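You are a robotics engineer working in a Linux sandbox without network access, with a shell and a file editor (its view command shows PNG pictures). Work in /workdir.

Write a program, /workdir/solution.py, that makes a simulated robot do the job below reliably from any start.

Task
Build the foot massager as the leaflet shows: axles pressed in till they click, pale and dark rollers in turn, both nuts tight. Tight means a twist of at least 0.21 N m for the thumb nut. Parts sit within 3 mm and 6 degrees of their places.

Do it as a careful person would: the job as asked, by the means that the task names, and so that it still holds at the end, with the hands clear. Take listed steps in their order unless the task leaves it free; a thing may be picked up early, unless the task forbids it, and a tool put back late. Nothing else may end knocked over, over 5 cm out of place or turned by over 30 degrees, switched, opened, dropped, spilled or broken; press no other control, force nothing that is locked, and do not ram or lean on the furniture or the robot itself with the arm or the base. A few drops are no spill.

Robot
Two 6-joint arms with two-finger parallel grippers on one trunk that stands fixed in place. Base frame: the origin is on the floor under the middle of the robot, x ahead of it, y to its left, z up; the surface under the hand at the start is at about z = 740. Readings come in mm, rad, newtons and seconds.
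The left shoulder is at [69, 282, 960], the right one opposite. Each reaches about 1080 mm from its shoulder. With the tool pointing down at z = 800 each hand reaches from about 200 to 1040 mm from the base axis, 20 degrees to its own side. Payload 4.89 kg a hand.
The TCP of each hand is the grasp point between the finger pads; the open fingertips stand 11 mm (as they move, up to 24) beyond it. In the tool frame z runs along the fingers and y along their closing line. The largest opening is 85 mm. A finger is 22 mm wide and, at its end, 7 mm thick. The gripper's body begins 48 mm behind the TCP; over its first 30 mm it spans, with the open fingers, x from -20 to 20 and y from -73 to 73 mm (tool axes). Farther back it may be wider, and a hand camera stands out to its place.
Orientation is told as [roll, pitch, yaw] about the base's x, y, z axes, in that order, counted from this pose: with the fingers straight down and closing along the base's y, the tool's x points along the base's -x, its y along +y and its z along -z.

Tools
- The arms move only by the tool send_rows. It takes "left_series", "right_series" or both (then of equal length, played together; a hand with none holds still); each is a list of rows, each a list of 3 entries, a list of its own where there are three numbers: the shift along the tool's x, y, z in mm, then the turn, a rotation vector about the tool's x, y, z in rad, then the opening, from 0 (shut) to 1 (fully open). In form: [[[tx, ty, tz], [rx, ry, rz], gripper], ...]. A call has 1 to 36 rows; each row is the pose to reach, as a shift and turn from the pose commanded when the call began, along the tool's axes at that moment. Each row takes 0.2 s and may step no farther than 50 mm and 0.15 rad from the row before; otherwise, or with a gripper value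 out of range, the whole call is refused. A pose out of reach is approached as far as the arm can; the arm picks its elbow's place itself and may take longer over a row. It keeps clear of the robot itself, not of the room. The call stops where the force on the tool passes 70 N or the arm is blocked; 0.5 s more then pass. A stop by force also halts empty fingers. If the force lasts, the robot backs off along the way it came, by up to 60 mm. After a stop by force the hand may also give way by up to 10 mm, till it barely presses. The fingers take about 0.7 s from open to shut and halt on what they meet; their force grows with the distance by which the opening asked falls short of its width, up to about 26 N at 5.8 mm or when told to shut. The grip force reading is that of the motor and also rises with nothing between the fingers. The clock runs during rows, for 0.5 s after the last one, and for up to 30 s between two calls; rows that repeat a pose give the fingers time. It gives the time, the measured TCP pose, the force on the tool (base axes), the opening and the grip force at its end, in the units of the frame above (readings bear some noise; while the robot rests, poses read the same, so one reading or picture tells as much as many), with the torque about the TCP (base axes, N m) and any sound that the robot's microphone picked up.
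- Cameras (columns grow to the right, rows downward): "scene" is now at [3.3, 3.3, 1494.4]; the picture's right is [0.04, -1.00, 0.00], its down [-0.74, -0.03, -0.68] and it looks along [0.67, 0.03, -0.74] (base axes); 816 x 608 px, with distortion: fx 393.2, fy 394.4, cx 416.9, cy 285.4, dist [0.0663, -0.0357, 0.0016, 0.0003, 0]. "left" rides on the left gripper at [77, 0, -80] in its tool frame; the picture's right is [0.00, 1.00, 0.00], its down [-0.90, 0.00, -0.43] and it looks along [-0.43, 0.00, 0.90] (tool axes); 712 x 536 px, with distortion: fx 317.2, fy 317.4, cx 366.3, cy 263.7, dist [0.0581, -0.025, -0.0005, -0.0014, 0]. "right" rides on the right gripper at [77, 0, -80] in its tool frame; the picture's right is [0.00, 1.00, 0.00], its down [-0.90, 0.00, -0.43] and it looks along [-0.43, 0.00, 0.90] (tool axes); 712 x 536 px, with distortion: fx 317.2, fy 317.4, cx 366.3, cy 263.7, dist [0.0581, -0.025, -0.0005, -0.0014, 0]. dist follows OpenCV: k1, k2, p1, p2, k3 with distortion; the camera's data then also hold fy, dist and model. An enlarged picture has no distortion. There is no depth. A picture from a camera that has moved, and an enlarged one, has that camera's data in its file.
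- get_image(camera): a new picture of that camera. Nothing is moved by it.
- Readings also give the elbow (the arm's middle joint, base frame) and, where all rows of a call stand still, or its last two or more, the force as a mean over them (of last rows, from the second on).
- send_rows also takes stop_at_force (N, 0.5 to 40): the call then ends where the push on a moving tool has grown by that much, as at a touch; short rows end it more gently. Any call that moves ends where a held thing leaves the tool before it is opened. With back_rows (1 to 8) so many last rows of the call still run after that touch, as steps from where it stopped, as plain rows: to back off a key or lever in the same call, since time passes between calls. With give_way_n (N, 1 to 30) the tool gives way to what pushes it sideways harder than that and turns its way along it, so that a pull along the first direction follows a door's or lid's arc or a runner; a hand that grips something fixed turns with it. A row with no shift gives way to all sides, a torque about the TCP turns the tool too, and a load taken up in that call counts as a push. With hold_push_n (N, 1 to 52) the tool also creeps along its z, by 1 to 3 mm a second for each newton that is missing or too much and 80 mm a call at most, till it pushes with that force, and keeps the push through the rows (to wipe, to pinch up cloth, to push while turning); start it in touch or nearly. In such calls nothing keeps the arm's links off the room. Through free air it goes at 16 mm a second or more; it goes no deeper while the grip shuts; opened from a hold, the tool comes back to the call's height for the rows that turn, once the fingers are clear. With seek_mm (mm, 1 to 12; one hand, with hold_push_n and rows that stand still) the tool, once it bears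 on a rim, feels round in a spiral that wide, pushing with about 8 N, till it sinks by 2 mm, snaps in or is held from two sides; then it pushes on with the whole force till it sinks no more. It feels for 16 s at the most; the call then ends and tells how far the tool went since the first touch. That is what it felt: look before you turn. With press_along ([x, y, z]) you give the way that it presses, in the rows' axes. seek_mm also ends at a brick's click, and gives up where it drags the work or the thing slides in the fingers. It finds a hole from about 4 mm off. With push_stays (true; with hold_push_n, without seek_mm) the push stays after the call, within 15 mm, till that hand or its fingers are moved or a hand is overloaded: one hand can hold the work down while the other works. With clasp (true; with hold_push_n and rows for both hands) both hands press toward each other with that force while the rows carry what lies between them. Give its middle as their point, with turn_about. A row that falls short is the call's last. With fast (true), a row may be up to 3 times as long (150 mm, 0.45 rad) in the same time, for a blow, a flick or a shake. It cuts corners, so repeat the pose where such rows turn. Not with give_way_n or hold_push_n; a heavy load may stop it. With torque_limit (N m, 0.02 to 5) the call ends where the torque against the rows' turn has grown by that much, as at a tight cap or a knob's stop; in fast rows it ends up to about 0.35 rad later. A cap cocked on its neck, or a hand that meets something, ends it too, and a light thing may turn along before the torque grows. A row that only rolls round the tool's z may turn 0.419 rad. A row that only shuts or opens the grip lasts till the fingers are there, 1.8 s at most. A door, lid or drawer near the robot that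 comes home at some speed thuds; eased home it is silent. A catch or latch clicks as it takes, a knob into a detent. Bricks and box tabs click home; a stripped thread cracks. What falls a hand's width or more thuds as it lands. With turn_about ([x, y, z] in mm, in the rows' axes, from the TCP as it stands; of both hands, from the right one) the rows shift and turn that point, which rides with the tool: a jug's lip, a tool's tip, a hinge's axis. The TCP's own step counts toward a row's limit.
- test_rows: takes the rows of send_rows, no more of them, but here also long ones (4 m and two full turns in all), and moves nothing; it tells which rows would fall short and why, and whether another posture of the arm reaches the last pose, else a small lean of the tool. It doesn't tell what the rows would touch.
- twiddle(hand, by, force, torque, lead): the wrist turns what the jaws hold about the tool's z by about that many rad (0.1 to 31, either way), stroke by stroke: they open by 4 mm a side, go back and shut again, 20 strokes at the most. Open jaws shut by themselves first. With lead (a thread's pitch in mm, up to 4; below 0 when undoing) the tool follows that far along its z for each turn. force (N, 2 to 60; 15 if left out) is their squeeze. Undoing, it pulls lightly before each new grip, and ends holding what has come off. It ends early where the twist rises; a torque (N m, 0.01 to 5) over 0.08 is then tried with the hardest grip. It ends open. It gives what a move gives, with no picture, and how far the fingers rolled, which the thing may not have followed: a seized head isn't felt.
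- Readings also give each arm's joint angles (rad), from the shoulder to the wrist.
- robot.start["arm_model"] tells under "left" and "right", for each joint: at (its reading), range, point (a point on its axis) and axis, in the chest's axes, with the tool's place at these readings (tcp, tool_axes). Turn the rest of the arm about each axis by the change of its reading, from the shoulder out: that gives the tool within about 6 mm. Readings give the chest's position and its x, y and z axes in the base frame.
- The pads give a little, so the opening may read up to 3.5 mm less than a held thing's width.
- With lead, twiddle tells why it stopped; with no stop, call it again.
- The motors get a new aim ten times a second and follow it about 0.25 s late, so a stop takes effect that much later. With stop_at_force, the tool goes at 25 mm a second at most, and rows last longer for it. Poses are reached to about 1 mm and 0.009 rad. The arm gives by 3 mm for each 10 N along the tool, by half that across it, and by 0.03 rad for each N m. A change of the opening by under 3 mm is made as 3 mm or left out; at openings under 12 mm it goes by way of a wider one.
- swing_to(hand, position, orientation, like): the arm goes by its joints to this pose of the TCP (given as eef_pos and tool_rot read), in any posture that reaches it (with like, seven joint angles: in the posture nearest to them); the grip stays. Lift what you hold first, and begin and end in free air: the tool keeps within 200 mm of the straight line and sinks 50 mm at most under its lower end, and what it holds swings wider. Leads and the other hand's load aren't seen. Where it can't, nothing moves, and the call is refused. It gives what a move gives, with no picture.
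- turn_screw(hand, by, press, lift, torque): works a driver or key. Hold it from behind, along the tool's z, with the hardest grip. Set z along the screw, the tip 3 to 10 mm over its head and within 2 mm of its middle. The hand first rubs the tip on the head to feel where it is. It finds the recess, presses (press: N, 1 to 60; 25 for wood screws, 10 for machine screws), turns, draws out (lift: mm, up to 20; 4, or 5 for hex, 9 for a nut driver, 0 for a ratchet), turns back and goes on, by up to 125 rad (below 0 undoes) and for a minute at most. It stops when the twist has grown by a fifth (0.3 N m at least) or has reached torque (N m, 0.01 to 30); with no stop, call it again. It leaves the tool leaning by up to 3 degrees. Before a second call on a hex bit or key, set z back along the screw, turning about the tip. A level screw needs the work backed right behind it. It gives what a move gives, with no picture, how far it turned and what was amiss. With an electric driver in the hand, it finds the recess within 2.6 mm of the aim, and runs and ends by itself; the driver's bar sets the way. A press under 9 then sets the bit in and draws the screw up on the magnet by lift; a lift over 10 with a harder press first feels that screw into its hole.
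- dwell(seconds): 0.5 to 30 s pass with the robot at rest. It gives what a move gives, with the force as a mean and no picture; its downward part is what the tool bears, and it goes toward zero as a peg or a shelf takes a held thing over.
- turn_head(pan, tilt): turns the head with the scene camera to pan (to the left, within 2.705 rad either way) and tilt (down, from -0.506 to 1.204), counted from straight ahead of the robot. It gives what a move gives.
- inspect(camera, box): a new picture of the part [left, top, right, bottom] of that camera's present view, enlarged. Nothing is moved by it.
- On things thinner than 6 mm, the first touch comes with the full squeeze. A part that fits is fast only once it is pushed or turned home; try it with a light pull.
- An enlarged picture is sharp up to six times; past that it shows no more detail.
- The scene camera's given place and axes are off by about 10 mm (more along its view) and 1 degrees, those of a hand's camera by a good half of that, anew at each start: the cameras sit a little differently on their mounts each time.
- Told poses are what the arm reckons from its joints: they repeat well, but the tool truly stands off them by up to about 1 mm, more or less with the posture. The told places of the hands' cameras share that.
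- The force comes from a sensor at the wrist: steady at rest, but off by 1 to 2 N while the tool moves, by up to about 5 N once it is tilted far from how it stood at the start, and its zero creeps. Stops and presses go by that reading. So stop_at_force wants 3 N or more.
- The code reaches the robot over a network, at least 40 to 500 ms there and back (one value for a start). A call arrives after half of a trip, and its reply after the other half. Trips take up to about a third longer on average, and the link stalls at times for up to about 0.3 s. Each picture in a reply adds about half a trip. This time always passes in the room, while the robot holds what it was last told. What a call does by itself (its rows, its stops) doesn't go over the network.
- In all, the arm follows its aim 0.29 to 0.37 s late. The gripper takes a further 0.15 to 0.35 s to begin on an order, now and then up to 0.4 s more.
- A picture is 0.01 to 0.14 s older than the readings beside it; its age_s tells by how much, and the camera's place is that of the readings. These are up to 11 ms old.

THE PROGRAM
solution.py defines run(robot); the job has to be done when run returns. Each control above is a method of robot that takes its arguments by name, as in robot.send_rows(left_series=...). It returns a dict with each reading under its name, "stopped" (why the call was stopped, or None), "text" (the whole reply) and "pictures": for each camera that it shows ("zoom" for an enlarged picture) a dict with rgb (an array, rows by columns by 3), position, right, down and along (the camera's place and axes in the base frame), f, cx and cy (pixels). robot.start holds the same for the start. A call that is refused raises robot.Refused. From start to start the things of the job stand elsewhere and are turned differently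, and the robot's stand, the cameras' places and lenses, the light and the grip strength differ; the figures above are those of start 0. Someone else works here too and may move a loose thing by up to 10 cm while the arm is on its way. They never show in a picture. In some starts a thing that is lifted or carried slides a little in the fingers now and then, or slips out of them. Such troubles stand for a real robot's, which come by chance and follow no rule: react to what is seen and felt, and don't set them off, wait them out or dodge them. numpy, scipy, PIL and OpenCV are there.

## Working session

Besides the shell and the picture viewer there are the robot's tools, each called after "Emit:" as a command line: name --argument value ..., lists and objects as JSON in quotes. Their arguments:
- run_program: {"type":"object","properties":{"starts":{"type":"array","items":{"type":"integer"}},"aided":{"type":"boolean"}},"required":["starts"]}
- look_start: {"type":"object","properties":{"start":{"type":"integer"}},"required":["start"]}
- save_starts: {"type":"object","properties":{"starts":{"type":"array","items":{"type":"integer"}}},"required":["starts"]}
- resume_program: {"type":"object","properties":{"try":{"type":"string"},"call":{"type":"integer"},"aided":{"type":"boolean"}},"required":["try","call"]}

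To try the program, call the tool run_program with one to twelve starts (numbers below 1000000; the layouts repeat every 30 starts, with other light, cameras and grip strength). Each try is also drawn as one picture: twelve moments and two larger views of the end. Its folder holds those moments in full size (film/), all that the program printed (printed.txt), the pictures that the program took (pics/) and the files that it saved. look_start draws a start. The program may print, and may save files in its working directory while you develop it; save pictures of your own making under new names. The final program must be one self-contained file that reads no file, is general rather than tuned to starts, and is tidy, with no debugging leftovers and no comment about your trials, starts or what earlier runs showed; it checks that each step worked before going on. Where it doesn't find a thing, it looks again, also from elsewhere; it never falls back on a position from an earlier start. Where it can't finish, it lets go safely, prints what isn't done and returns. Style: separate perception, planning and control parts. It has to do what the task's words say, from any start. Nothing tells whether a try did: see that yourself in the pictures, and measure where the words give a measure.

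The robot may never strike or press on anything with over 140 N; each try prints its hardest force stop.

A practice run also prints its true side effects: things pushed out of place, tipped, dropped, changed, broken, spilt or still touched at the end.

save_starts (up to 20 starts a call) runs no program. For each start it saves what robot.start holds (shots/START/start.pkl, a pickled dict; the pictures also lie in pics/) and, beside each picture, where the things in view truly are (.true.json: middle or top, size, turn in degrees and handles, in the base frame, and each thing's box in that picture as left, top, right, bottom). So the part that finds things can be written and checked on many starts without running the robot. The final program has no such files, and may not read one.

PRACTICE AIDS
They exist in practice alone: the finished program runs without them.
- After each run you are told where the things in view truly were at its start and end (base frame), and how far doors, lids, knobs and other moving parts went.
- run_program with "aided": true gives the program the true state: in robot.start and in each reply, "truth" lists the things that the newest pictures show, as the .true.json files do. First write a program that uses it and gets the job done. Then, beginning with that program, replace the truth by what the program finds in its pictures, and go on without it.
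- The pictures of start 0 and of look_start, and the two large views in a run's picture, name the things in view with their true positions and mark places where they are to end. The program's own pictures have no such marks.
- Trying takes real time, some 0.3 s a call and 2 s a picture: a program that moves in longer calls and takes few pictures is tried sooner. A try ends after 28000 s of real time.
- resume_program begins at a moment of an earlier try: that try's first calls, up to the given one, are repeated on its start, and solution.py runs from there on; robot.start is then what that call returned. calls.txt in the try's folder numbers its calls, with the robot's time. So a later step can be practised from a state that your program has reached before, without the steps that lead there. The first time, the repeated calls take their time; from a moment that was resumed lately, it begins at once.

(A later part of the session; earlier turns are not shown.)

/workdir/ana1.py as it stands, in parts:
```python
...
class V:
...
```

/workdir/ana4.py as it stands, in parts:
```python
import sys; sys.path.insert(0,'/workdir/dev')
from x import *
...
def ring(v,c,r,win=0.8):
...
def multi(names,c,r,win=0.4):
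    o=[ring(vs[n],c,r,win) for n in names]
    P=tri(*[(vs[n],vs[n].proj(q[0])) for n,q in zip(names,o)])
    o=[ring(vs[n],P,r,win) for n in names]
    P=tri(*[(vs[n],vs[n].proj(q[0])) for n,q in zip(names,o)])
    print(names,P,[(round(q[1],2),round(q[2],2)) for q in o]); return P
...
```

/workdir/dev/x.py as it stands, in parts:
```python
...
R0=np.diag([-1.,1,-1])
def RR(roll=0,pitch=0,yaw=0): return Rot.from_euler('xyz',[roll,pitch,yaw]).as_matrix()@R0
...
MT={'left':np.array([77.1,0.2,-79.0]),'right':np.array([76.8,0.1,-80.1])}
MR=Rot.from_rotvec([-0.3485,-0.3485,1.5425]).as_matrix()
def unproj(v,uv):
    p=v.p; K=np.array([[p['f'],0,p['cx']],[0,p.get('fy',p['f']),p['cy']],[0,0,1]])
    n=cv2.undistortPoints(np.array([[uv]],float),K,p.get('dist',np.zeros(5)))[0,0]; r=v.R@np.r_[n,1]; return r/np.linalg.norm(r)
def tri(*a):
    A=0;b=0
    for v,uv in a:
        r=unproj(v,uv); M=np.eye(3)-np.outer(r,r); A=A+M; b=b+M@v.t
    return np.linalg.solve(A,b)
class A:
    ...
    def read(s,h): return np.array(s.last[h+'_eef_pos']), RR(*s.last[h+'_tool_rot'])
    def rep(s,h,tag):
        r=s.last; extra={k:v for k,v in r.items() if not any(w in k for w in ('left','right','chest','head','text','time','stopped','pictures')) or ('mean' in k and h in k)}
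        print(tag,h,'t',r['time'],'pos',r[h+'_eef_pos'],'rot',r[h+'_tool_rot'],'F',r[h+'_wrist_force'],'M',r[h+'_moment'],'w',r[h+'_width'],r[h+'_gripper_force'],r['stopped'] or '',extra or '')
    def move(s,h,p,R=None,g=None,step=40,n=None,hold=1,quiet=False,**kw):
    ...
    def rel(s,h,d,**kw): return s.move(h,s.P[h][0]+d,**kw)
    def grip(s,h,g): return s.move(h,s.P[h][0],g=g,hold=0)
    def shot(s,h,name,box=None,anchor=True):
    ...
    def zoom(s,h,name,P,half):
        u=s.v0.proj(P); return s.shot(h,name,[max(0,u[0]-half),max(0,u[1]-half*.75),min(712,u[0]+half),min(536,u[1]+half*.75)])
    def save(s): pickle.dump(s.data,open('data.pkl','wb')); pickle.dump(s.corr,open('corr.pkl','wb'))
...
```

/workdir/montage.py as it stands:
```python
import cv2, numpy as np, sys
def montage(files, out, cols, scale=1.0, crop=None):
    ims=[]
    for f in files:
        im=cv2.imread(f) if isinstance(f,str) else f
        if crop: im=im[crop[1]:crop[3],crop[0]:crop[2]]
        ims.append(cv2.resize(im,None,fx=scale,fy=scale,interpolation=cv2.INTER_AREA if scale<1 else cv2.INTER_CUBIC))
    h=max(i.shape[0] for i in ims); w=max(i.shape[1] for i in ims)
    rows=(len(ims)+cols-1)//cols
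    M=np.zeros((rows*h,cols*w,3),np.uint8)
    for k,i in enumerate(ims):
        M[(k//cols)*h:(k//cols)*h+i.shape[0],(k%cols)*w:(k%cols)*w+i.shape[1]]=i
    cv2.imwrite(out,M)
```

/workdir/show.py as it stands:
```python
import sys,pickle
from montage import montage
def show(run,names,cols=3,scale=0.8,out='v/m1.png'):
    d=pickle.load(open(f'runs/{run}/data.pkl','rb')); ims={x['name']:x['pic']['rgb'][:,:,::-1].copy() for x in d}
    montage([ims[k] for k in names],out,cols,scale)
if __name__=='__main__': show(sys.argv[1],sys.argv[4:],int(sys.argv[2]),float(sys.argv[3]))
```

View /workdir/v/m1.png

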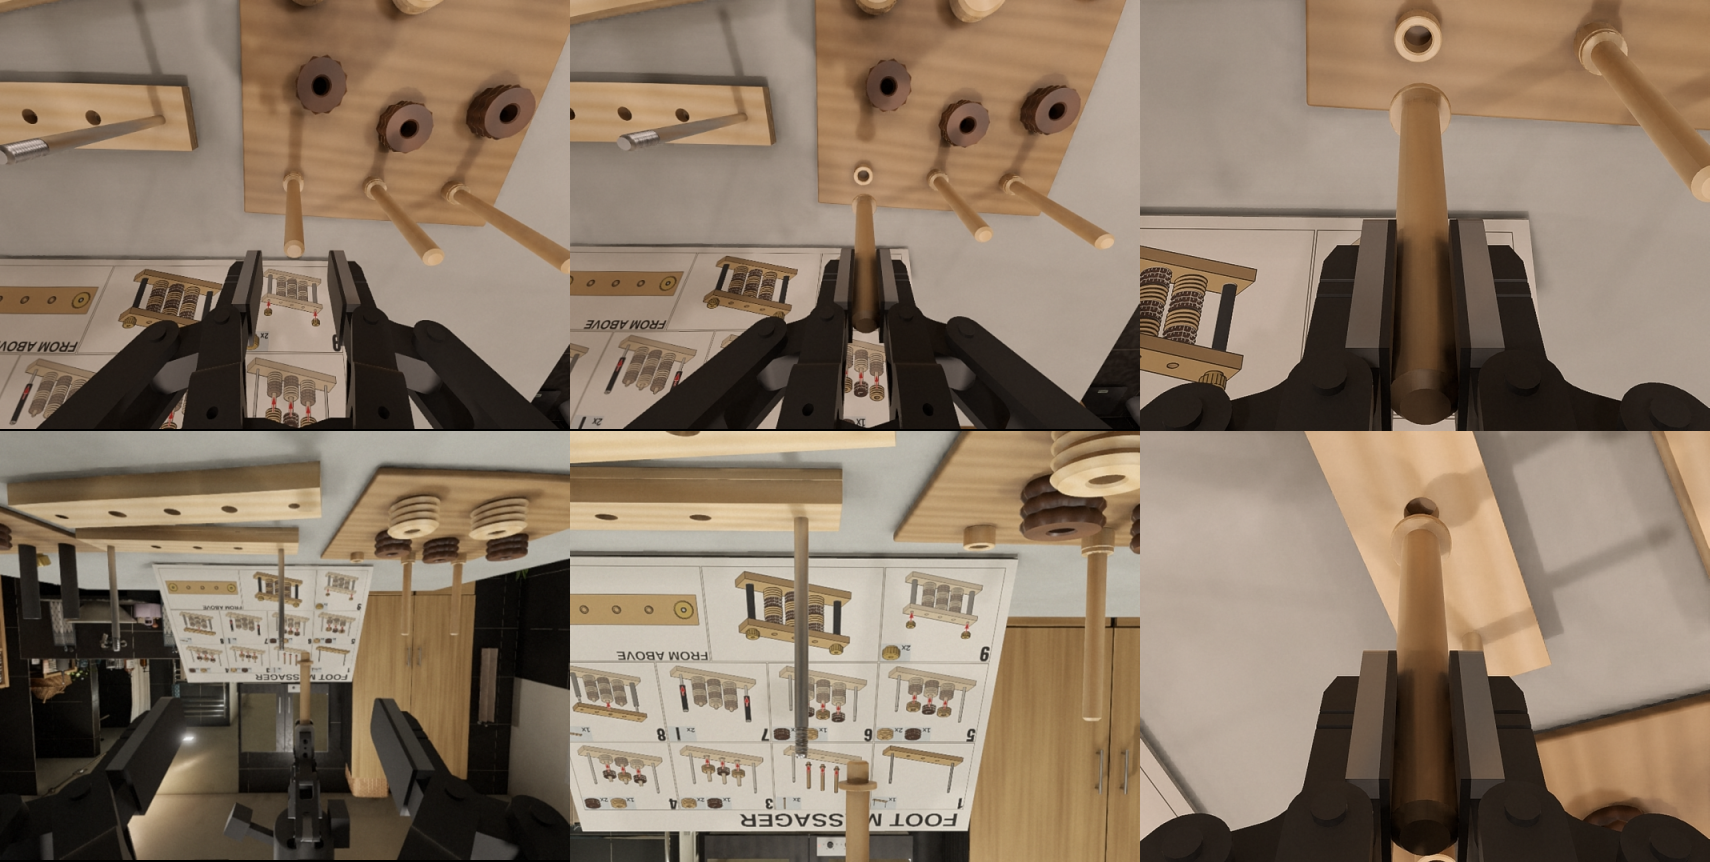

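```bash
cd /workdir; tail -3 runs/005_start0/calls.txt; cat > solution.py <<'E'
import sys; sys.path.insert(0,'/workdir/dev')
from x import *
def run(robot):
    a=A(robot,pickle.load(open('/workdir/runs/004_start0/corr.pkl','rb'))); h='left'
    a.rep(h,'start')
    for k in range(10):
        r=a.rel(h,[0,0,-1.5],hold=2)
        if 'click' in r['text']: print(r['text']); break
    for k in range(2): r=a.rel(h,[0,0,-1.5],hold=2)
    a.rel(h,[0,0,6]); a.rel(h,[0,0,4]); a.rel(h,[0,0,3]);
    a.grip(h,0.35); a.rel(h,[0,0,50]); a.v0=a.shot(h,'after'); a.zoom(h,'afterz',[659.35,64.94,870],70); a.zoom(h,'afterz2',[659.35,64.94,760],60)
    a.rel(h,[-40,-60,0]); a.v0=a.shot(h,'after2'); a.zoom(h,'after2z',[659.35,64.94,870],70)
    # finger tip heights
    a.move(h,[490,230,950],RR(),quiet=True)
    for g in (1.,0.75,0.62,0.47,0.35,0.):
        a.move(h,[490,230,772],RR(),g=g,hold=3,quiet=True)
        a.rel(h,[0,0,-30],stop_at_force=3,step=2)
        a.rel(h,[0,0,2],hold=2)
    a.move(h,[490,230,830],RR(),g=0.7)
    a.move(h,[560,245,810],RR(),g=0.7); a.shot(h,'pre')
    a.move(h,[560,244.5,775],RR()); a.grip(h,0.)
    a.move(h,[560,245,930],RR()); a.shot(h,'held')
    a.move(h,[659.35,64.94,915],RR(0,0,1.1)); a.shot(h,'above');
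    a.move(h,[659.35,64.94,903],RR(0,0,1.1)); a.shot(h,'above2');
    a.rel(h,[0,0,-70],stop_at_force=3,step=5)
    a.shot(h,'low')
    a.grip(h,0.58); a.shot(h,'released')
    a.move(h,[659.35,64.94,915],RR(0,0,1.1)); a.shot(h,'up');
    a.save()
E
```

```text
91 98.1 s send_rows
92 99.4 s send_rows
93 99.5 s get_image
```

Emit:
resume_program --try "005_start0" --call 92

```text
start 0: the program ran to its end; ended at 172 s after 59 calls; force stops 0; side effects: none; picture: runs/006_start0/film.png
truly, at the start (base frame, mm): rod rail middle [659.0, 13.0, 816.0], turned -91.0 degrees; pale roller middle [548.0, 428.0, 760.0], turned -105.0 degrees; dark roller middle [612.0, -199.0, 760.0], turned -84.0 degrees; pale roller middle [538.0, -180.0, 760.0], turned -146.0 degrees; dark roller middle [655.0, 407.0, 760.0], turned 12.0 degrees; pale roller middle [565.0, 325.0, 760.0], turned -94.0 degrees; dark roller middle [620.0, -278.0, 760.0], turned -84.0 degrees; pale roller middle [542.0, -286.0, 760.0], turned -84.0 degrees; dark roller middle [666.0, 330.0, 760.0], turned -99.0 degrees; pale roller middle [560.0, 245.0, 760.0], turned -94.0 degrees; dark roller middle [628.0, -358.0, 760.0], turned -84.0 degrees; pale roller middle [550.0, -366.0, 760.0], turned -84.0 degrees; dark roller middle [634.0, 256.0, 760.0], turned 5.0 degrees; spacer sleeve middle [690.0, -176.0, 799.0], turned -84.0 degrees; spacer sleeve middle [696.0, -236.0, 799.0], turned -84.0 degrees; drilled rail middle [554.0, 30.0, 749.0], turned -82.0 degrees
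truly, at the end (base frame, mm): rod rail middle [659.0, 14.0, 816.0], turned -91.0 degrees; pale roller middle [548.0, 428.0, 760.0], turned -105.0 degrees; dark roller middle [612.0, -199.0, 760.0], turned -84.0 degrees; pale roller middle [538.0, -180.0, 760.0], turned -146.0 degrees; dark roller middle [655.0, 407.0, 760.0], turned 12.0 degrees; pale roller middle [565.0, 325.0, 760.0], turned -94.0 degrees; dark roller middle [620.0, -278.0, 760.0], turned -84.0 degrees; pale roller middle [542.0, -286.0, 760.0], turned -84.0 degrees; dark roller middle [666.0, 330.0, 760.0], turned -99.0 degrees; pale roller middle [660.0, 67.0, 773.0], turned -26.0 degrees; dark roller middle [628.0, -358.0, 760.0], turned -84.0 degrees; pale roller middle [550.0, -366.0, 760.0], turned -84.0 degrees; dark roller middle [634.0, 256.0, 760.0], turned 5.0 degrees; spacer sleeve middle [690.0, -176.0, 799.0], turned -84.0 degrees; spacer sleeve middle [696.0, -236.0, 799.0], turned -84.0 degrees; drilled rail middle [554.0, 30.0, 749.0], turned -82.0 degrees
ft hand): the force on the tool changed by as much as was asked; the commanded pose now lies on the row's line, as far along as the tool got 
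move left t 156.4 pos [489.7, 229.7, 766.3] rot [0.002, 0.004, 0.003] F [-0.2, 0.3, 0.8] M [-0.04, -0.05, -0.02] w 0.0 18.9  {'left_mean force': [-0.19, 0.23, 0.55]}
move left t 157.6 pos [489.6, 230.7, 830.0] rot [0.0, 0.0, 0.004] F [-0.2, 0.1, 0.3] M [-0.01, -0.07, -0.01] w 59.2 0.0  
move left t 158.9 pos [560.1, 245.8, 810.0] rot [0.0, 0.002, 0.004] F [-0.6, -0.3, 0.5] M [0.04, -0.09, -0.01] w 59.2 0.1  
  shot pre cam-tcp minus believed [-0.68  0.71 -0.17] [0.23 2.25 2.47] read [0.78 0.09 0.17]
move left t 160.2 pos [560.1, 244.6, 775.2] rot [0.0, -0.009, -0.005] F [-0.3, 0.1, 0.6] M [-0.01, -0.06, 0.0] w 59.2 0.0  
move left t 162.3 pos [560.2, 244.5, 775.3] rot [0.0, -0.009, -0.005] F [-0.2, 0.1, 0.4] M [-0.01, -0.05, 0.01] w 42.2 25.9  {'left_mean force': [-0.29, 0.1, 0.59]}
move left t 164.0 pos [559.5, 244.6, 930.5] rot [0.0, -0.007, -0.005] F [0.1, -0.2, 0.1] M [0.04, -0.01, 0.0] w 42.2 25.7  
  shot held cam-tcp minus believed [-0.38 -0.11 -0.48] [ 0.42  0.33 -0.7 ] read [0.38 0.11 0.48]
move left t 166.6 pos [660.7, 65.3, 915.2] rot [0.002, 0.006, 1.103] F [-0.7, 0.3, 0.1] M [-0.05, -0.12, -0.01] w 42.2 26.2  
  shot above cam-tcp minus believed [-0.31  0.39  0.11] [0.   0.86 0.48] read [ 0.31 -0.39 -0.11]
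move left t 167.9 pos [659.6, 64.4, 903.1] rot [-0.002, -0.007, 1.103] F [0.1, 0.6, 0.1] M [-0.08, 0.0, 0.0] w 42.2 25.8  
  shot above2 cam-tcp minus believed [-0.04 -0.34  0.04] [ 4.81 -3.2   2.75] read [ 0.29 -0.2   0.06]
move left t 169.4 pos [659.7, 64.5, 895.6] rot [-0.002, -0.007, 1.103] F [-0.4, 0.5, 0.7] M [0.01, -0.05, 0.01] w 42.2 25.6 stopped in row 4 (left hand): the force on the tool changed by as much as was asked; the commanded pose now lies on the row's line, as far along as the tool got 
  shot low cam-tcp minus believed [-0.32  0.41  0.14] [-0.37  2.28 -0.36] read [ 0.32 -0.41 -0.14]
move left t 170.8 pos [659.7, 64.5, 895.7] rot [-0.002, -0.007, 1.103] F [-0.4, 0.2, 0.7] M [-0.02, -0.06, 0.02] w 50.0 0.1  {'left_mean force': [-0.28, 0.22, 0.47], 'heard': 'thud'}
  shot released cam-tcp minus believed [ 0.01 -0.    0.1 ] [-0.02 -0.11  0.02] read [ 0.31 -0.4  -0.14]
move left t 172.1 pos [659.7, 64.6, 915.1] rot [-0.005, 0.002, 1.094] F [-0.5, 0.1, -0.5] M [-0.02, -0.11, -0.01] w 50.0 0.1  
  shot up cam-tcp minus believed [-0.06 -0.43 -0.06] [-3.76 -2.8  -6.06] read [0.41 0.09 0.16]
```

```bash
cd /workdir; grep -v -E "^(right|chest|head|left_(elb|joint|tool|mom))" runs/006_start0/printed.txt | head -52 | sed 's/stopped in row.*/STOP/' | cut -c1-190; python3 show.py 006_start0 3 0.8 after afterz afterz2 held above2 up
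```

```text
start left t 99.4 pos [659.9, 64.4, 858.8] rot [-0.002, 0.003, 1.201] F [-0.9, 0.9, 15.6] M [0.09, -0.04, 0.01] w 11.8 26.1  {'left_mean force': [-1.06, 1.24, 15.09], 'arm_model': {'left': {
move left t 100.7 pos [659.8, 64.3, 858.0] rot [-0.002, 0.003, 1.201] F [-1.8, 1.5, 15.8] M [0.1, 0.0, 0.01] w 11.8 25.7  {'left_mean force': [-1.84, 1.49, 15.71], 'heard': 'snap'}
move left t 102.0 pos [659.9, 64.3, 858.0] rot [-0.002, 0.003, 1.201] F [-2.3, 2.0, 19.6] M [0.12, 0.04, 0.01] w 11.8 25.4  {'left_mean force': [-2.88, 1.84, 19.09]}
move left t 103.3 pos [660.2, 64.2, 857.8] rot [0.0, 0.005, 1.201] F [-4.5, 2.0, 21.5] M [0.09, 0.07, 0.03] w 11.8 25.6  {'left_mean force': [-4.49, 2.08, 21.54]}
move left t 104.6 pos [659.8, 64.0, 855.3] rot [-0.002, 0.005, 1.201] F [-2.5, 1.6, 19.1] M [0.07, 0.0, 0.02] w 11.8 26.3  {'left_mean force': [-2.47, 1.61, 18.94]}
move left t 105.9 pos [660.2, 63.9, 855.2] rot [0.0, 0.005, 1.201] F [-4.5, 2.2, 22.0] M [0.08, 0.08, 0.02] w 11.8 26.1  {'left_mean force': [-4.62, 2.14, 22.15]}
move left t 107.2 pos [659.8, 64.0, 851.4] rot [-0.002, 0.005, 1.201] F [-1.5, 1.7, 18.2] M [0.03, 0.03, 0.03] w 11.8 26.0  {'left_mean force': [-1.53, 1.51, 18.29]}
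move left t 108.5 pos [659.8, 64.0, 851.4] rot [-0.002, 0.005, 1.201] F [-1.5, 1.5, 19.4] M [0.04, 0.02, 0.01] w 11.8 26.2  {'left_mean force': [-2.32, 0.7, 19.76]}
move left t 109.8 pos [659.8, 64.1, 849.3] rot [-0.004, 0.005, 1.201] F [-1.2, -0.1, 19.7] M [-0.02, -0.02, 0.03] w 11.8 25.7  {'left_mean force': [-1.36, 0.36, 19.95]}
move left t 111.1 pos [660.1, 63.8, 849.2] rot [0.0, 0.005, 1.201] F [-3.9, 1.9, 21.7] M [0.0, 0.04, 0.03] w 11.8 25.9  {'left_mean force': [-3.79, 1.88, 21.8]}
move left t 112.4 pos [660.1, 63.9, 847.1] rot [-0.003, 0.007, 1.201] F [-1.5, 0.6, 21.1] M [-0.12, 0.04, 0.04] w 11.8 26.0  {'left_mean force': [-1.51, 1.03, 20.45]}
move left t 113.6 pos [660.0, 63.8, 845.2] rot [-0.004, 0.005, 1.2] F [-1.0, 1.6, 19.6] M [0.02, 0.07, 0.03] w 11.8 25.9  {'left_mean force': [-1.21, 1.56, 20.01]}
move left t 114.9 pos [660.0, 63.9, 844.0] rot [-0.003, 0.007, 1.201] F [-1.4, 0.3, 20.7] M [-0.02, 0.06, 0.05] w 11.8 25.7  {'left_mean force': [-1.48, 0.2, 20.98]}
move left t 116.0 pos [659.8, 63.8, 844.0] rot [-0.003, 0.004, 1.201] F [0.7, 0.9, 9.0] M [0.0, -0.09, 0.03] w 11.8 25.6  
move left t 117.1 pos [659.6, 64.7, 843.9] rot [0.0, 0.005, 1.201] F [-0.1, 0.0, 1.0] M [-0.04, -0.12, 0.02] w 11.8 25.9  
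move left t 118.2 pos [659.5, 64.8, 845.9] rot [0.005, 0.003, 1.199] F [-0.5, 0.0, -2.2] M [0.11, -0.1, -0.02] w 11.8 25.4  
move left t 119.5 pos [659.7, 64.7, 847.1] rot [0.004, 0.003, 1.199] F [0.1, 0.1, 0.2] M [0.0, -0.02, -0.01] w 29.6 0.2  {'left_mean force': [-0.17, 0.03, -0.57]}
move left t 120.8 pos [659.3, 64.8, 897.8] rot [0.004, 0.003, 1.199] F [-0.1, -0.2, 0.0] M [0.03, -0.03, -0.01] w 29.6 0.1  
  shot after cam-tcp minus believed [-0.91  0.57 -6.36] [ 2.2   6.89 -1.66] read [ 0.31 -0.17  0.36]
  shot afterz cam-tcp minus believed [-0.01  0.01  0.  ] [0.08 0.09 0.01] read [ 0.32 -0.17  0.36]
  shot afterz2 cam-tcp minus believed [-0.01  0.   -0.1 ] [0.02 0.09 0.02] read [ 0.33 -0.17  0.46]
move left t 122.7 pos [619.4, 4.1, 897.5] rot [0.004, 0.002, 1.199] F [-0.1, 0.6, 0.2] M [-0.08, -0.02, 0.0] w 29.6 0.0  
  shot after2 cam-tcp minus believed [ 0.01 -0.58  0.02] [ 0.38  0.15 -0.29] read [ 0.42 -0.3   0.14]
  shot after2z cam-tcp minus believed [-0.01  0.08 -0.02] [-0.24  0.19 -0.11] read [ 0.43 -0.37  0.16]
move left t 131.1 pos [490.4, 229.7, 751.3] rot [0.0, -0.005, -0.002] F [-0.2, 0.0, 1.6] M [-0.02, -0.09, 0.02] w 85.1 0.1 STOP
move left t 132.4 pos [490.3, 229.8, 753.4] rot [0.001, -0.005, -0.002] F [0.1, -0.2, 0.3] M [0.02, -0.01, -0.01] w 85.1 0.1  {'left_mean force': [-0.07, 0.07, 0.61]}
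move left t 136.3 pos [489.9, 229.9, 758.2] rot [0.0, 0.004, 0.007] F [0.0, 0.0, 0.8] M [0.0, -0.02, 0.01] w 64.4 0.1 STOP
move left t 137.6 pos [490.1, 229.8, 760.3] rot [0.002, 0.004, 0.007] F [-0.5, 0.2, 0.2] M [-0.02, -0.09, 0.0] w 64.4 0.1  {'left_mean force': [-0.47, 0.25, 0.27]}
move left t 141.2 pos [489.7, 229.9, 760.8] rot [0.001, -0.003, -0.005] F [0.2, 0.5, 1.2] M [-0.05, -0.02, 0.02] w 53.3 0.1 STOP
move left t 142.5 pos [489.7, 229.9, 763.2] rot [0.001, -0.003, -0.005] F [-0.3, -0.3, 0.4] M [0.05, -0.06, 0.01] w 53.3 0.0  {'left_mean force': [-0.32, -0.11, 0.45]}
move left t 145.9 pos [489.7, 229.8, 763.0] rot [0.002, 0.004, 0.003] F [-0.3, 0.1, 2.1] M [0.01, -0.04, 0.01] w 40.3 0.1 STOP
move left t 147.2 pos [490.7, 229.7, 765.2] rot [0.002, 0.004, 0.003] F [-0.2, -0.2, 0.6] M [0.03, -0.04, 0.01] w 40.3 0.0  {'left_mean force': [-0.28, 0.06, 0.56]}
move left t 150.5 pos [491.0, 230.6, 764.0] rot [-0.007, -0.005, -0.005] F [0.1, 0.0, 1.1] M [0.01, -0.04, 0.01] w 29.2 0.0 STOP
move left t 151.8 pos [490.7, 230.8, 766.4] rot [-0.007, -0.005, -0.005] F [0.1, 0.3, 0.3] M [-0.02, -0.01, 0.0] w 29.2 0.1  {'left_mean force': [0.0, 0.11, 0.3]}
move left t 155.1 pos [489.6, 229.5, 764.4] rot [0.002, 0.005, 0.003] F [-0.2, -0.1, 0.8] M [0.0, -0.08, 0.0] w 0.0 18.5 STOP
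move left t 156.4 pos [489.7, 229.7, 766.3] rot [0.002, 0.004, 0.003] F [-0.2, 0.3, 0.8] M [-0.04, -0.05, -0.02] w 0.0 18.9  {'left_mean force': [-0.19, 0.23, 0.55]}
move left t 157.6 pos [489.6, 230.7, 830.0] rot [0.0, 0.0, 0.004] F [-0.2, 0.1, 0.3] M [-0.01, -0.07, -0.01] w 59.2 0.0  
move left t 158.9 pos [560.1, 245.8, 810.0] rot [0.0, 0.002, 0.004] F [-0.6, -0.3, 0.5] M [0.04, -0.09, -0.01] w 59.2 0.1  
  shot pre cam-tcp minus believed [-0.68  0.71 -0.17] [0.23 2.25 2.47] read [0.78 0.09 0.17]
move left t 160.2 pos [560.1, 244.6, 775.2] rot [0.0, -0.009, -0.005] F [-0.3, 0.1, 0.6] M [-0.01, -0.06, 0.0] w 59.2 0.0  
move left t 162.3 pos [560.2, 244.5, 775.3] rot [0.0, -0.009, -0.005] F [-0.2, 0.1, 0.4] M [-0.01, -0.05, 0.01] w 42.2 25.9  {'left_mean force': [-0.29, 0.1, 0.59]}
move left t 164.0 pos [559.5, 244.6, 930.5] rot [0.0, -0.007, -0.005] F [0.1, -0.2, 0.1] M [0.04, -0.01, 0.0] w 42.2 25.7  
  shot held cam-tcp minus believed [-0.38 -0.11 -0.48] [ 0.42  0.33 -0.7 ] read [0.38 0.11 0.48]
move left t 166.6 pos [660.7, 65.3, 915.2] rot [0.002, 0.006, 1.103] F [-0.7, 0.3, 0.1] M [-0.05, -0.12, -0.01] w 42.2 26.2  
  shot above cam-tcp minus believed [-0.31  0.39  0.11] [0.   0.86 0.48] read [ 0.31 -0.39 -0.11]
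move left t 167.9 pos [659.6, 64.4, 903.1] rot [-0.002, -0.007, 1.103] F [0.1, 0.6, 0.1] M [-0.08, 0.0, 0.0] w 42.2 25.8  
  shot above2 cam-tcp minus believed [-0.04 -0.34  0.04] [ 4.81 -3.2   2.75] read [ 0.29 -0.2   0.06]
move left t 169.4 pos [659.7, 64.5, 895.6] rot [-0.002, -0.007, 1.103] F [-0.4, 0.5, 0.7] M [0.01, -0.05, 0.01] w 42.2 25.6 STOP
  shot low cam-tcp minus believed [-0.32  0.41  0.14] [-0.37  2.28 -0.36] read [ 0.32 -0.41 -0.14]
move left t 170.8 pos [659.7, 64.5, 895.7] rot [-0.002, -0.007, 1.103] F [-0.4, 0.2, 0.7] M [-0.02, -0.06, 0.02] w 50.0 0.1  {'left_mean force': [-0.28, 0.22, 0.47], 'heard': 'thud'}
  shot released cam-tcp minus believed [ 0.01 -0.    0.1 ] [-0.02 -0.11  0.02] read [ 0.31 -0.4  -0.14]
move left t 172.1 pos [659.7, 64.6, 915.1] rot [-0.005, 0.002, 1.094] F [-0.5, 0.1, -0.5] M [-0.02, -0.11, -0.01] w 50.0 0.1  
```

View /workdir/v/m1.png

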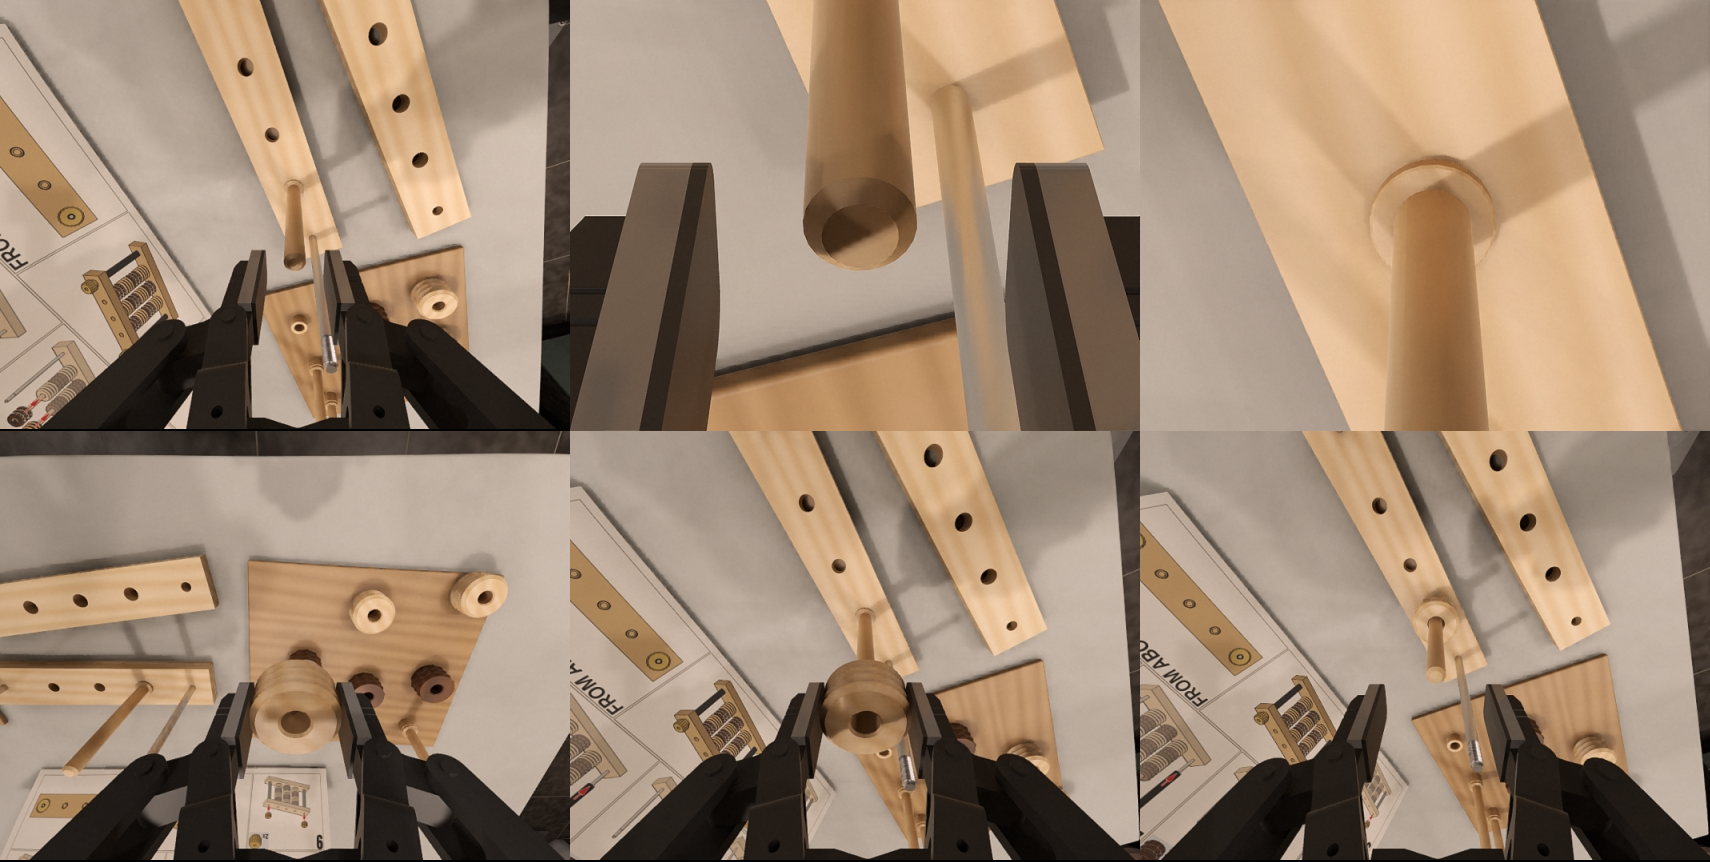

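```bash
cd /workdir; cat > solution.py <<'E'
import sys; sys.path.insert(0,'/workdir/dev')
from x import *
def run(robot):
    a=A(robot); h='right'
    v=a.shot(h,'s'); a.P[h]=(a.P[h][0],RR())
    def go(p,R,tag='',**kw):
        p=np.array(p,float); r=a.move(h,p,R,quiet=True,**kw); a.P[h]=(p,R)
        pic=robot.get_image(camera=h)['pictures'][h]; v=V(pic); Q=v.R0@MR.T; t=v.t0-Q@MT[h]
        q,QQ=a.read(h)
        print(p,tag,'cam',t-p,Rot.from_matrix(Q@R.T).as_rotvec()*1000,'read',q-p,Rot.from_matrix(QQ@R.T).as_rotvec()*1000,r[h+'_joint angles'])
    R=RR(0,0,-1.1)
    go([620,-280,960],RR()); go([660,-40,990],R); go([660,-40,960],R); go([660,-40,950],R); go([660.7,-40,940],R); go([660.7,-39.3,930],R);go([660,-40.5,920],R)
    go([660,-40,960],R); go([660,-40,930],R,hold=5); go([660,-30,960],R); go([660,-40,930],R); go([660,-50,960],R); go([660,-40,930],R)
    go([670,-40,960],R); go([660,-40,930],R); go([650,-40,960],R); go([660,-40,930],R);go([660,-40,930],R,hold=5)
    go([662,-40,930],R);go([662,-38,930],R);go([660,-40,930],R);go([660,-40,930],RR(0.01,0,-1.1));go([660,-40,930],RR(0.01,0.01,-1.09));go([660,-40,930],R)
    go([620,-280,960],RR()); go([660,-40,990],RR(0,0,1.1)); go([660,-40,930],RR(0,0,1.1))
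E
```

```text
(no output)
```

Emit:
resume_program --try "004_start0" --call 1

```text
start 0: the program ran to its end; ended at 44 s after 55 calls; force stops 0; side effects: none; picture: runs/007_start0/film.png
truly, at the start (base frame, mm): rod rail middle [659.0, 13.0, 816.0], turned -91.0 degrees; pale roller middle [548.0, 428.0, 760.0], turned -105.0 degrees; dark roller middle [612.0, -199.0, 760.0], turned -84.0 degrees; pale roller middle [538.0, -180.0, 760.0], turned -146.0 degrees; dark roller middle [655.0, 407.0, 760.0], turned 12.0 degrees; pale roller middle [565.0, 325.0, 760.0], turned -94.0 degrees; dark roller middle [620.0, -278.0, 760.0], turned -84.0 degrees; pale roller middle [542.0, -286.0, 760.0], turned -84.0 degrees; dark roller middle [666.0, 330.0, 760.0], turned -99.0 degrees; pale roller middle [560.0, 245.0, 760.0], turned -94.0 degrees; dark roller middle [628.0, -358.0, 760.0], turned -84.0 degrees; pale roller middle [550.0, -366.0, 760.0], turned -84.0 degrees; dark roller middle [634.0, 256.0, 760.0], turned 5.0 degrees; spacer sleeve middle [690.0, -176.0, 799.0], turned -84.0 degrees; spacer sleeve middle [696.0, -236.0, 799.0], turned -84.0 degrees; drilled rail middle [554.0, 30.0, 749.0], turned -82.0 degrees
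truly, at the end (base frame, mm): rod rail middle [659.0, 13.0, 816.0], turned -91.0 degrees; pale roller middle [548.0, 428.0, 760.0], turned -105.0 degrees; dark roller middle [612.0, -199.0, 760.0], turned -84.0 degrees; pale roller middle [538.0, -180.0, 760.0], turned -146.0 degrees; dark roller middle [655.0, 407.0, 760.0], turned 12.0 degrees; pale roller middle [565.0, 325.0, 760.0], turned -94.0 degrees; dark roller middle [620.0, -278.0, 760.0], turned -84.0 degrees; pale roller middle [542.0, -286.0, 760.0], turned -84.0 degrees; dark roller middle [666.0, 330.0, 760.0], turned -99.0 degrees; pale roller middle [560.0, 245.0, 760.0], turned -94.0 degrees; dark roller middle [628.0, -358.0, 760.0], turned -84.0 degrees; pale roller middle [550.0, -366.0, 760.0], turned -84.0 degrees; dark roller middle [634.0, 256.0, 760.0], turned 5.0 degrees; spacer sleeve middle [690.0, -176.0, 799.0], turned -84.0 degrees; spacer sleeve middle [696.0, -236.0, 799.0], turned -84.0 degrees; drilled rail middle [554.0, 30.0, 749.0], turned -82.0 degrees
 930.]  cam [0.12 0.93 0.65] [-2.6   3.62  3.8 ] read [0.5 0.4 0.5] [-3.6   2.65  4.  ] [0.375, 0.581, 0.0, 1.361, 1.939, 1.573, 1.471]
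[660. -50. 960.]  cam [0.4  0.79 0.19] [-3.07  3.61  3.55] read [0.6 0.3 0.3] [-3.6   2.65  4.  ] [0.361, 0.546, 0.0, 1.339, 1.881, 1.573, 1.457]
[660. -40. 930.]  cam [0.12 0.91 0.18] [-3.03  3.71  4.01] read [0.  0.2 0.2] [-3.6   2.65  4.  ] [0.375, 0.581, 0.0, 1.361, 1.939, 1.573, 1.471]
[670. -40. 960.]  cam [0.11 0.2  0.18] [-3.01  3.75  3.81] read [ 0.3 -0.5  0.2] [-3.6   2.65  4.  ] [0.37, 0.576, 0.0, 1.288, 1.862, 1.573, 1.466]
[660. -40. 930.]  cam [0.2  1.09 0.39] [-3.11  3.66  3.66] read [0.3 0.6 0.3] [-3.6   2.65  4.  ] [0.375, 0.581, 0.0, 1.361, 1.939, 1.573, 1.471]
[650. -40. 960.]  cam [ 0.26  0.38 -0.13] [-3.24  4.26  3.74] read [ 0.5 -0.3  0.1] [-3.6   2.65  4.  ] [0.38, 0.538, 0.0, 1.353, 1.887, 1.573, 1.477]
[660. -40. 930.]  cam [-0.29  0.72  0.27] [-2.93  3.86  4.02] read [-0.4  0.1  0.2] [-3.6   2.65  4.  ] [0.375, 0.581, 0.0, 1.363, 1.941, 1.573, 1.471]
[660. -40. 930.]  cam [-0.29  0.81  0.17] [-2.9   3.79  3.95] read [-0.3  0.1  0.3] [-3.6   2.65  4.  ] [0.375, 0.581, 0.0, 1.363, 1.941, 1.573, 1.471]
[662. -40. 930.]  cam [-0.21  0.72  0.06] [-2.73  3.76  3.58] read [-0.1  0.2  0.3] [-3.6   2.65  4.  ] [0.375, 0.585, 0.0, 1.356, 1.937, 1.573, 1.47]
[662. -38. 930.]  cam [-0.21  0.8   0.07] [-3.1   4.    3.87] read [-0.1  0.4  0.1] [-3.6   2.65  4.  ] [0.377, 0.588, 0.0, 1.353, 1.936, 1.573, 1.473]
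[660. -40. 930.]  cam [-0.2   0.88  0.39] [-3.2   3.7   3.65] read [0.1 0.4 0.3] [-3.6   2.65  4.  ] [0.375, 0.581, 0.0, 1.363, 1.941, 1.573, 1.471]
[660. -40. 930.]  cam [-0.24  0.72  0.25] [1.59 4.19 3.5 ] read [0.  0.3 0.2] [3.11 2.71 4.  ] [0.374, 0.576, 0.0, 1.375, 1.958, 1.567, 1.47]
[660. -40. 930.]  cam [-0.35  0.62 -0.03] [ 1.08 -0.22  2.39] read [0.  0.2 0.3] [ 1.81 -1.31  2.98] [0.37, 0.572, 0.0, 1.379, 1.963, 1.559, 1.457]
[660. -40. 930.]  cam [-0.21  0.63  0.22] [3.59 3.94 0.92] read [0.1 0.2 0.4] [ 4.46  2.27 -0.  ] [0.374, 0.579, 0.0, 1.365, 1.944, 1.566, 1.473]
[ 620. -280.  960.]  cam [-0.24  0.48  0.16] [ 1.42  0.47 -0.47] read [-0.4  0.1  0.1] [2. 0. 0.] [0.01, 0.255, 0.0, 1.761, 2.016, 1.569, 0.01]
[660. -40. 990.]  cam [0.03 0.67 0.19] [ 2.5  -0.58  2.08] read [-0.2  0.6  0.1] [ 0.88 -2.69  3.  ] [0.375, 0.534, 0.0, 1.279, 1.815, 1.571, -0.728]
[660. -40. 930.]  cam [0.61 0.77 0.35] [1.73 1.94 0.94] read [0.3 0.3 0.3] [0.91 1.78 1.  ] [0.375, 0.579, 0.0, 1.363, 1.944, 1.569, -0.728]
```

```bash
cd /workdir; cat runs/007*/printed.txt | cut -c1-230
```

```text
  shot s cam-tcp minus believed [-0.11  0.01 -0.3 ] [ 0.81  1.36 -0.77] read [ 0.11 -0.01  0.3 ]
[ 620. -280.  960.]  cam [0.21 1.01 0.11] [ 0.85  1.14 -0.7 ] read [0.3 0.3 0.1] [2. 0. 0.] [0.01, 0.257, 0.0, 1.759, 2.016, 1.569, 0.01]
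[660. -40. 990.]  cam [-0.06  0.67  0.08] [-3.19  4.09  3.26] read [ 0.1  0.2 -0.1] [-3.6   2.65  4.  ] [0.375, 0.538, 0.0, 1.272, 1.806, 1.573, 1.473]
[660. -40. 960.]  cam [-0.28  0.89  0.29] [-3.16  3.63  3.8 ] read [-0.1  0.4  0.2] [-3.6   2.65  4.  ] [0.375, 0.557, 0.0, 1.319, 1.874, 1.573, 1.471]
[660. -40. 950.]  cam [-0.21  0.9   0.17] [-2.97  3.73  3.54] read [-0.1  0.3  0.2] [-3.6   2.65  4.  ] [0.375, 0.564, 0.0, 1.335, 1.895, 1.573, 1.471]
[660.7 -40.  940. ]  cam [-0.29  1.    0.28] [-3.15  3.99  4.06] read [-0.1  0.4  0.5] [-3.6   2.65  4.  ] [0.375, 0.574, 0.0, 1.346, 1.916, 1.573, 1.471]
[660.7 -39.3 930. ]  cam [ 0.    0.51 -0.43] [-2.99  3.88  3.9 ] read [ 0.1 -0.2 -0.1] [-3.6   2.65  4.  ] [0.375, 0.583, 0.0, 1.36, 1.939, 1.573, 1.471]
[660.  -40.5 920. ]  cam [-0.39  0.6   0.27] [-2.99  3.75  3.81] read [-0.3 -0.1  0.1] [-3.6   2.65  4.  ] [0.375, 0.59, 0.0, 1.377, 1.963, 1.573, 1.471]
[660. -40. 960.]  cam [0.38 0.69 0.17] [-3.06  3.88  3.55] read [0.3 0.1 0.2] [-3.6   2.65  4.  ] [0.375, 0.559, 0.0, 1.318, 1.873, 1.573, 1.471]
[660. -40. 930.]  cam [0.19 1.   0.17] [-2.86  3.7   3.51] read [0.4 0.6 0.1] [-3.6   2.65  4.  ] [0.375, 0.581, 0.0, 1.361, 1.939, 1.573, 1.471]
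[660. -30. 960.]  cam [-0.23  0.88  0.28] [-3.03  3.79  3.32] read [-0.1  0.4  0.2] [-3.6   2.65  4.  ] [0.389, 0.569, 0.0, 1.3, 1.866, 1.573, 1.485]
[660. -40. 930.]  cam [0.12 0.93 0.65] [-2.6   3.62  3.8 ] read [0.5 0.4 0.5] [-3.6   2.65  4.  ] [0.375, 0.581, 0.0, 1.361, 1.939, 1.573, 1.471]
[660. -50. 960.]  cam [0.4  0.79 0.19] [-3.07  3.61  3.55] read [0.6 0.3 0.3] [-3.6   2.65  4.  ] [0.361, 0.546, 0.0, 1.339, 1.881, 1.573, 1.457]
[660. -40. 930.]  cam [0.12 0.91 0.18] [-3.03  3.71  4.01] read [0.  0.2 0.2] [-3.6   2.65  4.  ] [0.375, 0.581, 0.0, 1.361, 1.939, 1.573, 1.471]
[670. -40. 960.]  cam [0.11 0.2  0.18] [-3.01  3.75  3.81] read [ 0.3 -0.5  0.2] [-3.6   2.65  4.  ] [0.37, 0.576, 0.0, 1.288, 1.862, 1.573, 1.466]
[660. -40. 930.]  cam [0.2  1.09 0.39] [-3.11  3.66  3.66] read [0.3 0.6 0.3] [-3.6   2.65  4.  ] [0.375, 0.581, 0.0, 1.361, 1.939, 1.573, 1.471]
[650. -40. 960.]  cam [ 0.26  0.38 -0.13] [-3.24  4.26  3.74] read [ 0.5 -0.3  0.1] [-3.6   2.65  4.  ] [0.38, 0.538, 0.0, 1.353, 1.887, 1.573, 1.477]
[660. -40. 930.]  cam [-0.29  0.72  0.27] [-2.93  3.86  4.02] read [-0.4  0.1  0.2] [-3.6   2.65  4.  ] [0.375, 0.581, 0.0, 1.363, 1.941, 1.573, 1.471]
[660. -40. 930.]  cam [-0.29  0.81  0.17] [-2.9   3.79  3.95] read [-0.3  0.1  0.3] [-3.6   2.65  4.  ] [0.375, 0.581, 0.0, 1.363, 1.941, 1.573, 1.471]
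[662. -40. 930.]  cam [-0.21  0.72  0.06] [-2.73  3.76  3.58] read [-0.1  0.2  0.3] [-3.6   2.65  4.  ] [0.375, 0.585, 0.0, 1.356, 1.937, 1.573, 1.47]
[662. -38. 930.]  cam [-0.21  0.8   0.07] [-3.1   4.    3.87] read [-0.1  0.4  0.1] [-3.6   2.65  4.  ] [0.377, 0.588, 0.0, 1.353, 1.936, 1.573, 1.473]
[660. -40. 930.]  cam [-0.2   0.88  0.39] [-3.2   3.7   3.65] read [0.1 0.4 0.3] [-3.6   2.65  4.  ] [0.375, 0.581, 0.0, 1.363, 1.941, 1.573, 1.471]
[660. -40. 930.]  cam [-0.24  0.72  0.25] [1.59 4.19 3.5 ] read [0.  0.3 0.2] [3.11 2.71 4.  ] [0.374, 0.576, 0.0, 1.375, 1.958, 1.567, 1.47]
[660. -40. 930.]  cam [-0.35  0.62 -0.03] [ 1.08 -0.22  2.39] read [0.  0.2 0.3] [ 1.81 -1.31  2.98] [0.37, 0.572, 0.0, 1.379, 1.963, 1.559, 1.457]
[660. -40. 930.]  cam [-0.21  0.63  0.22] [3.59 3.94 0.92] read [0.1 0.2 0.4] [ 4.46  2.27 -0.  ] [0.374, 0.579, 0.0, 1.365, 1.944, 1.566, 1.473]
[ 620. -280.  960.]  cam [-0.24  0.48  0.16] [ 1.42  0.47 -0.47] read [-0.4  0.1  0.1] [2. 0. 0.] [0.01, 0.255, 0.0, 1.761, 2.016, 1.569, 0.01]
[660. -40. 990.]  cam [0.03 0.67 0.19] [ 2.5  -0.58  2.08] read [-0.2  0.6  0.1] [ 0.88 -2.69  3.  ] [0.375, 0.534, 0.0, 1.279, 1.815, 1.571, -0.728]
[660. -40. 930.]  cam [0.61 0.77 0.35] [1.73 1.94 0.94] read [0.3 0.3 0.3] [0.91 1.78 1.  ] [0.375, 0.579, 0.0, 1.363, 1.944, 1.569, -0.728]
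```

```bash
cd /workdir; cat > ana6.py <<'E'
import sys; sys.path.insert(0,'/workdir/dev')
from x import *
import json
from montage import montage
np.set_printoptions(precision=2)
rows={}
ims=[]
for i in range(12):
    s=pickle.load(open(f'shots/{i}/start.pkl','rb')); T=json.load(open(f'shots/{i}/pics/000_scene.true.json'))['things']
    for h in ('left','right'):
        p=s['pictures'][h]; rgb=p['rgb'].astype(float); v=V(p)
        mx=rgb.max(2); sat=1-rgb.min(2)/np.maximum(mx,1)
        m=(sat<0.3)&(mx>90); m[330:]=False
        white=np.median(rgb[m],0); print(i,h,white,end=' | ')
        n=rgb/white
        ims.append(np.clip(n*170,0,255).astype(np.uint8)[:400,:,::-1])
    print()
montage(ims[:12],'v/m1.png',3,0.85)
d=pickle.load(open('runs/006_start0/data.pkl','rb')); corr=pickle.load(open('runs/004_start0/corr.pkl','rb'))
vs={x['name']:V(x['pic'],corr[x['hand']]) for x in d}
import ana4; ana4.vs=vs
ana4.multi(['afterz','after2z'],[659.4,65.3,871.5],4); ana4.multi(['afterz','after2z'],[659.4,65.3,869.5],6); print(ana4.ring(vs['afterz2'],[659.4,65.3,760.3],9,0.6))
d=pickle.load(open('runs/005_start0/data.pkl','rb')); vs={x['name']:V(x['pic'],corr[x['hand']]) for x in d}
v=vs['sidez']
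def onplane(v,uv,x): r=unproj(v,uv); return v.t+r*(x-v.t[0])/r[0]
for uv in ((360,413),(360,437),(360,447),(337,440),(385,440)): print(onplane(v,uv,620.5))
v=vs['side']
for uv in ((278,478),(295,462),(297,505),(315,490),(440,480),(440,520),(415,480),(350,505),(410,505),(383,365)): print(uv,onplane(v,uv,620.5)-[620.5,150.5,1000])
print(tri((v,(230,313)),(V(pickle.load(open('shots/0/start.pkl','rb'))['pictures']['scene']),(484,142))),tri((v,(440,313)),(V(pickle.load(open('shots/0/start.pkl','rb'))['pictures']['scene']),(319,140))))
E
python3 ana6.py
```

```text
0 left [195. 178. 164.] | 0 right [167. 163. 152.] | 
1 left [169. 155. 139.] | 1 right [146. 142. 131.] | 
2 left [171. 170. 161.] | 2 right [150. 144. 134.] | 
3 left [174. 170. 156.] | 3 right [159. 152. 140.] | 
4 left [178. 171. 157.] | 4 right [142. 136. 126.] | 
5 left [183. 176. 162.] | 5 right [177. 163. 144.] | 
6 left [186. 173. 156.] | 6 right [160. 154. 141.] | 
7 left [177. 171. 157.] | 7 right [164. 159. 148.] | 
8 left [175. 168. 159.] | 8 right [154. 149. 139.] | 
9 left [181. 174. 164.] | 9 right [149. 133. 117.] | 
10 left [191. 187. 170.] | 10 right [174. 159. 143.] | 
11 left [169. 164. 151.] | 11 right [143. 138. 129.] | 
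['afterz', 'after2z'] [659.21  66.1  871.47] [(np.float64(3.99), np.float64(0.02)), (np.float64(4.01), np.float64(0.02))]
['afterz', 'after2z'] [659.2   66.07 869.47] [(np.float64(5.99), np.float64(0.02)), (np.float64(6.02), np.float64(0.02))]
(array([659.19,  66.42, 760.3 ]), np.float64(9.769279242724284), np.float64(0.04316396111400067))
[620.5  152.38 889.81]
[620.5  152.44 899.62]
[620.5  152.47 903.72]
[620.5  143.1  900.86]
[620.5  162.62 900.82]
(278, 478) [  0.   -98.82  88.43]
(295, 462) [  0.   -82.19  72.58]
(297, 505) [  0.   -80.34 115.92]
(315, 490) [  0.   -62.65 100.94]
(440, 480) [ 0.   60.52 90.95]
(440, 520) [  0.    61.   131.55]
(415, 480) [ 0.   35.89 91.1 ]
(350, 505) [  0.   -28.15 116.35]
(410, 505) [  0.    31.16 116.41]
(383, 365) [  0.     3.7  -23.63]
[ 949.79 -131.65 1000.19] [946.13 286.95 999.24]
```

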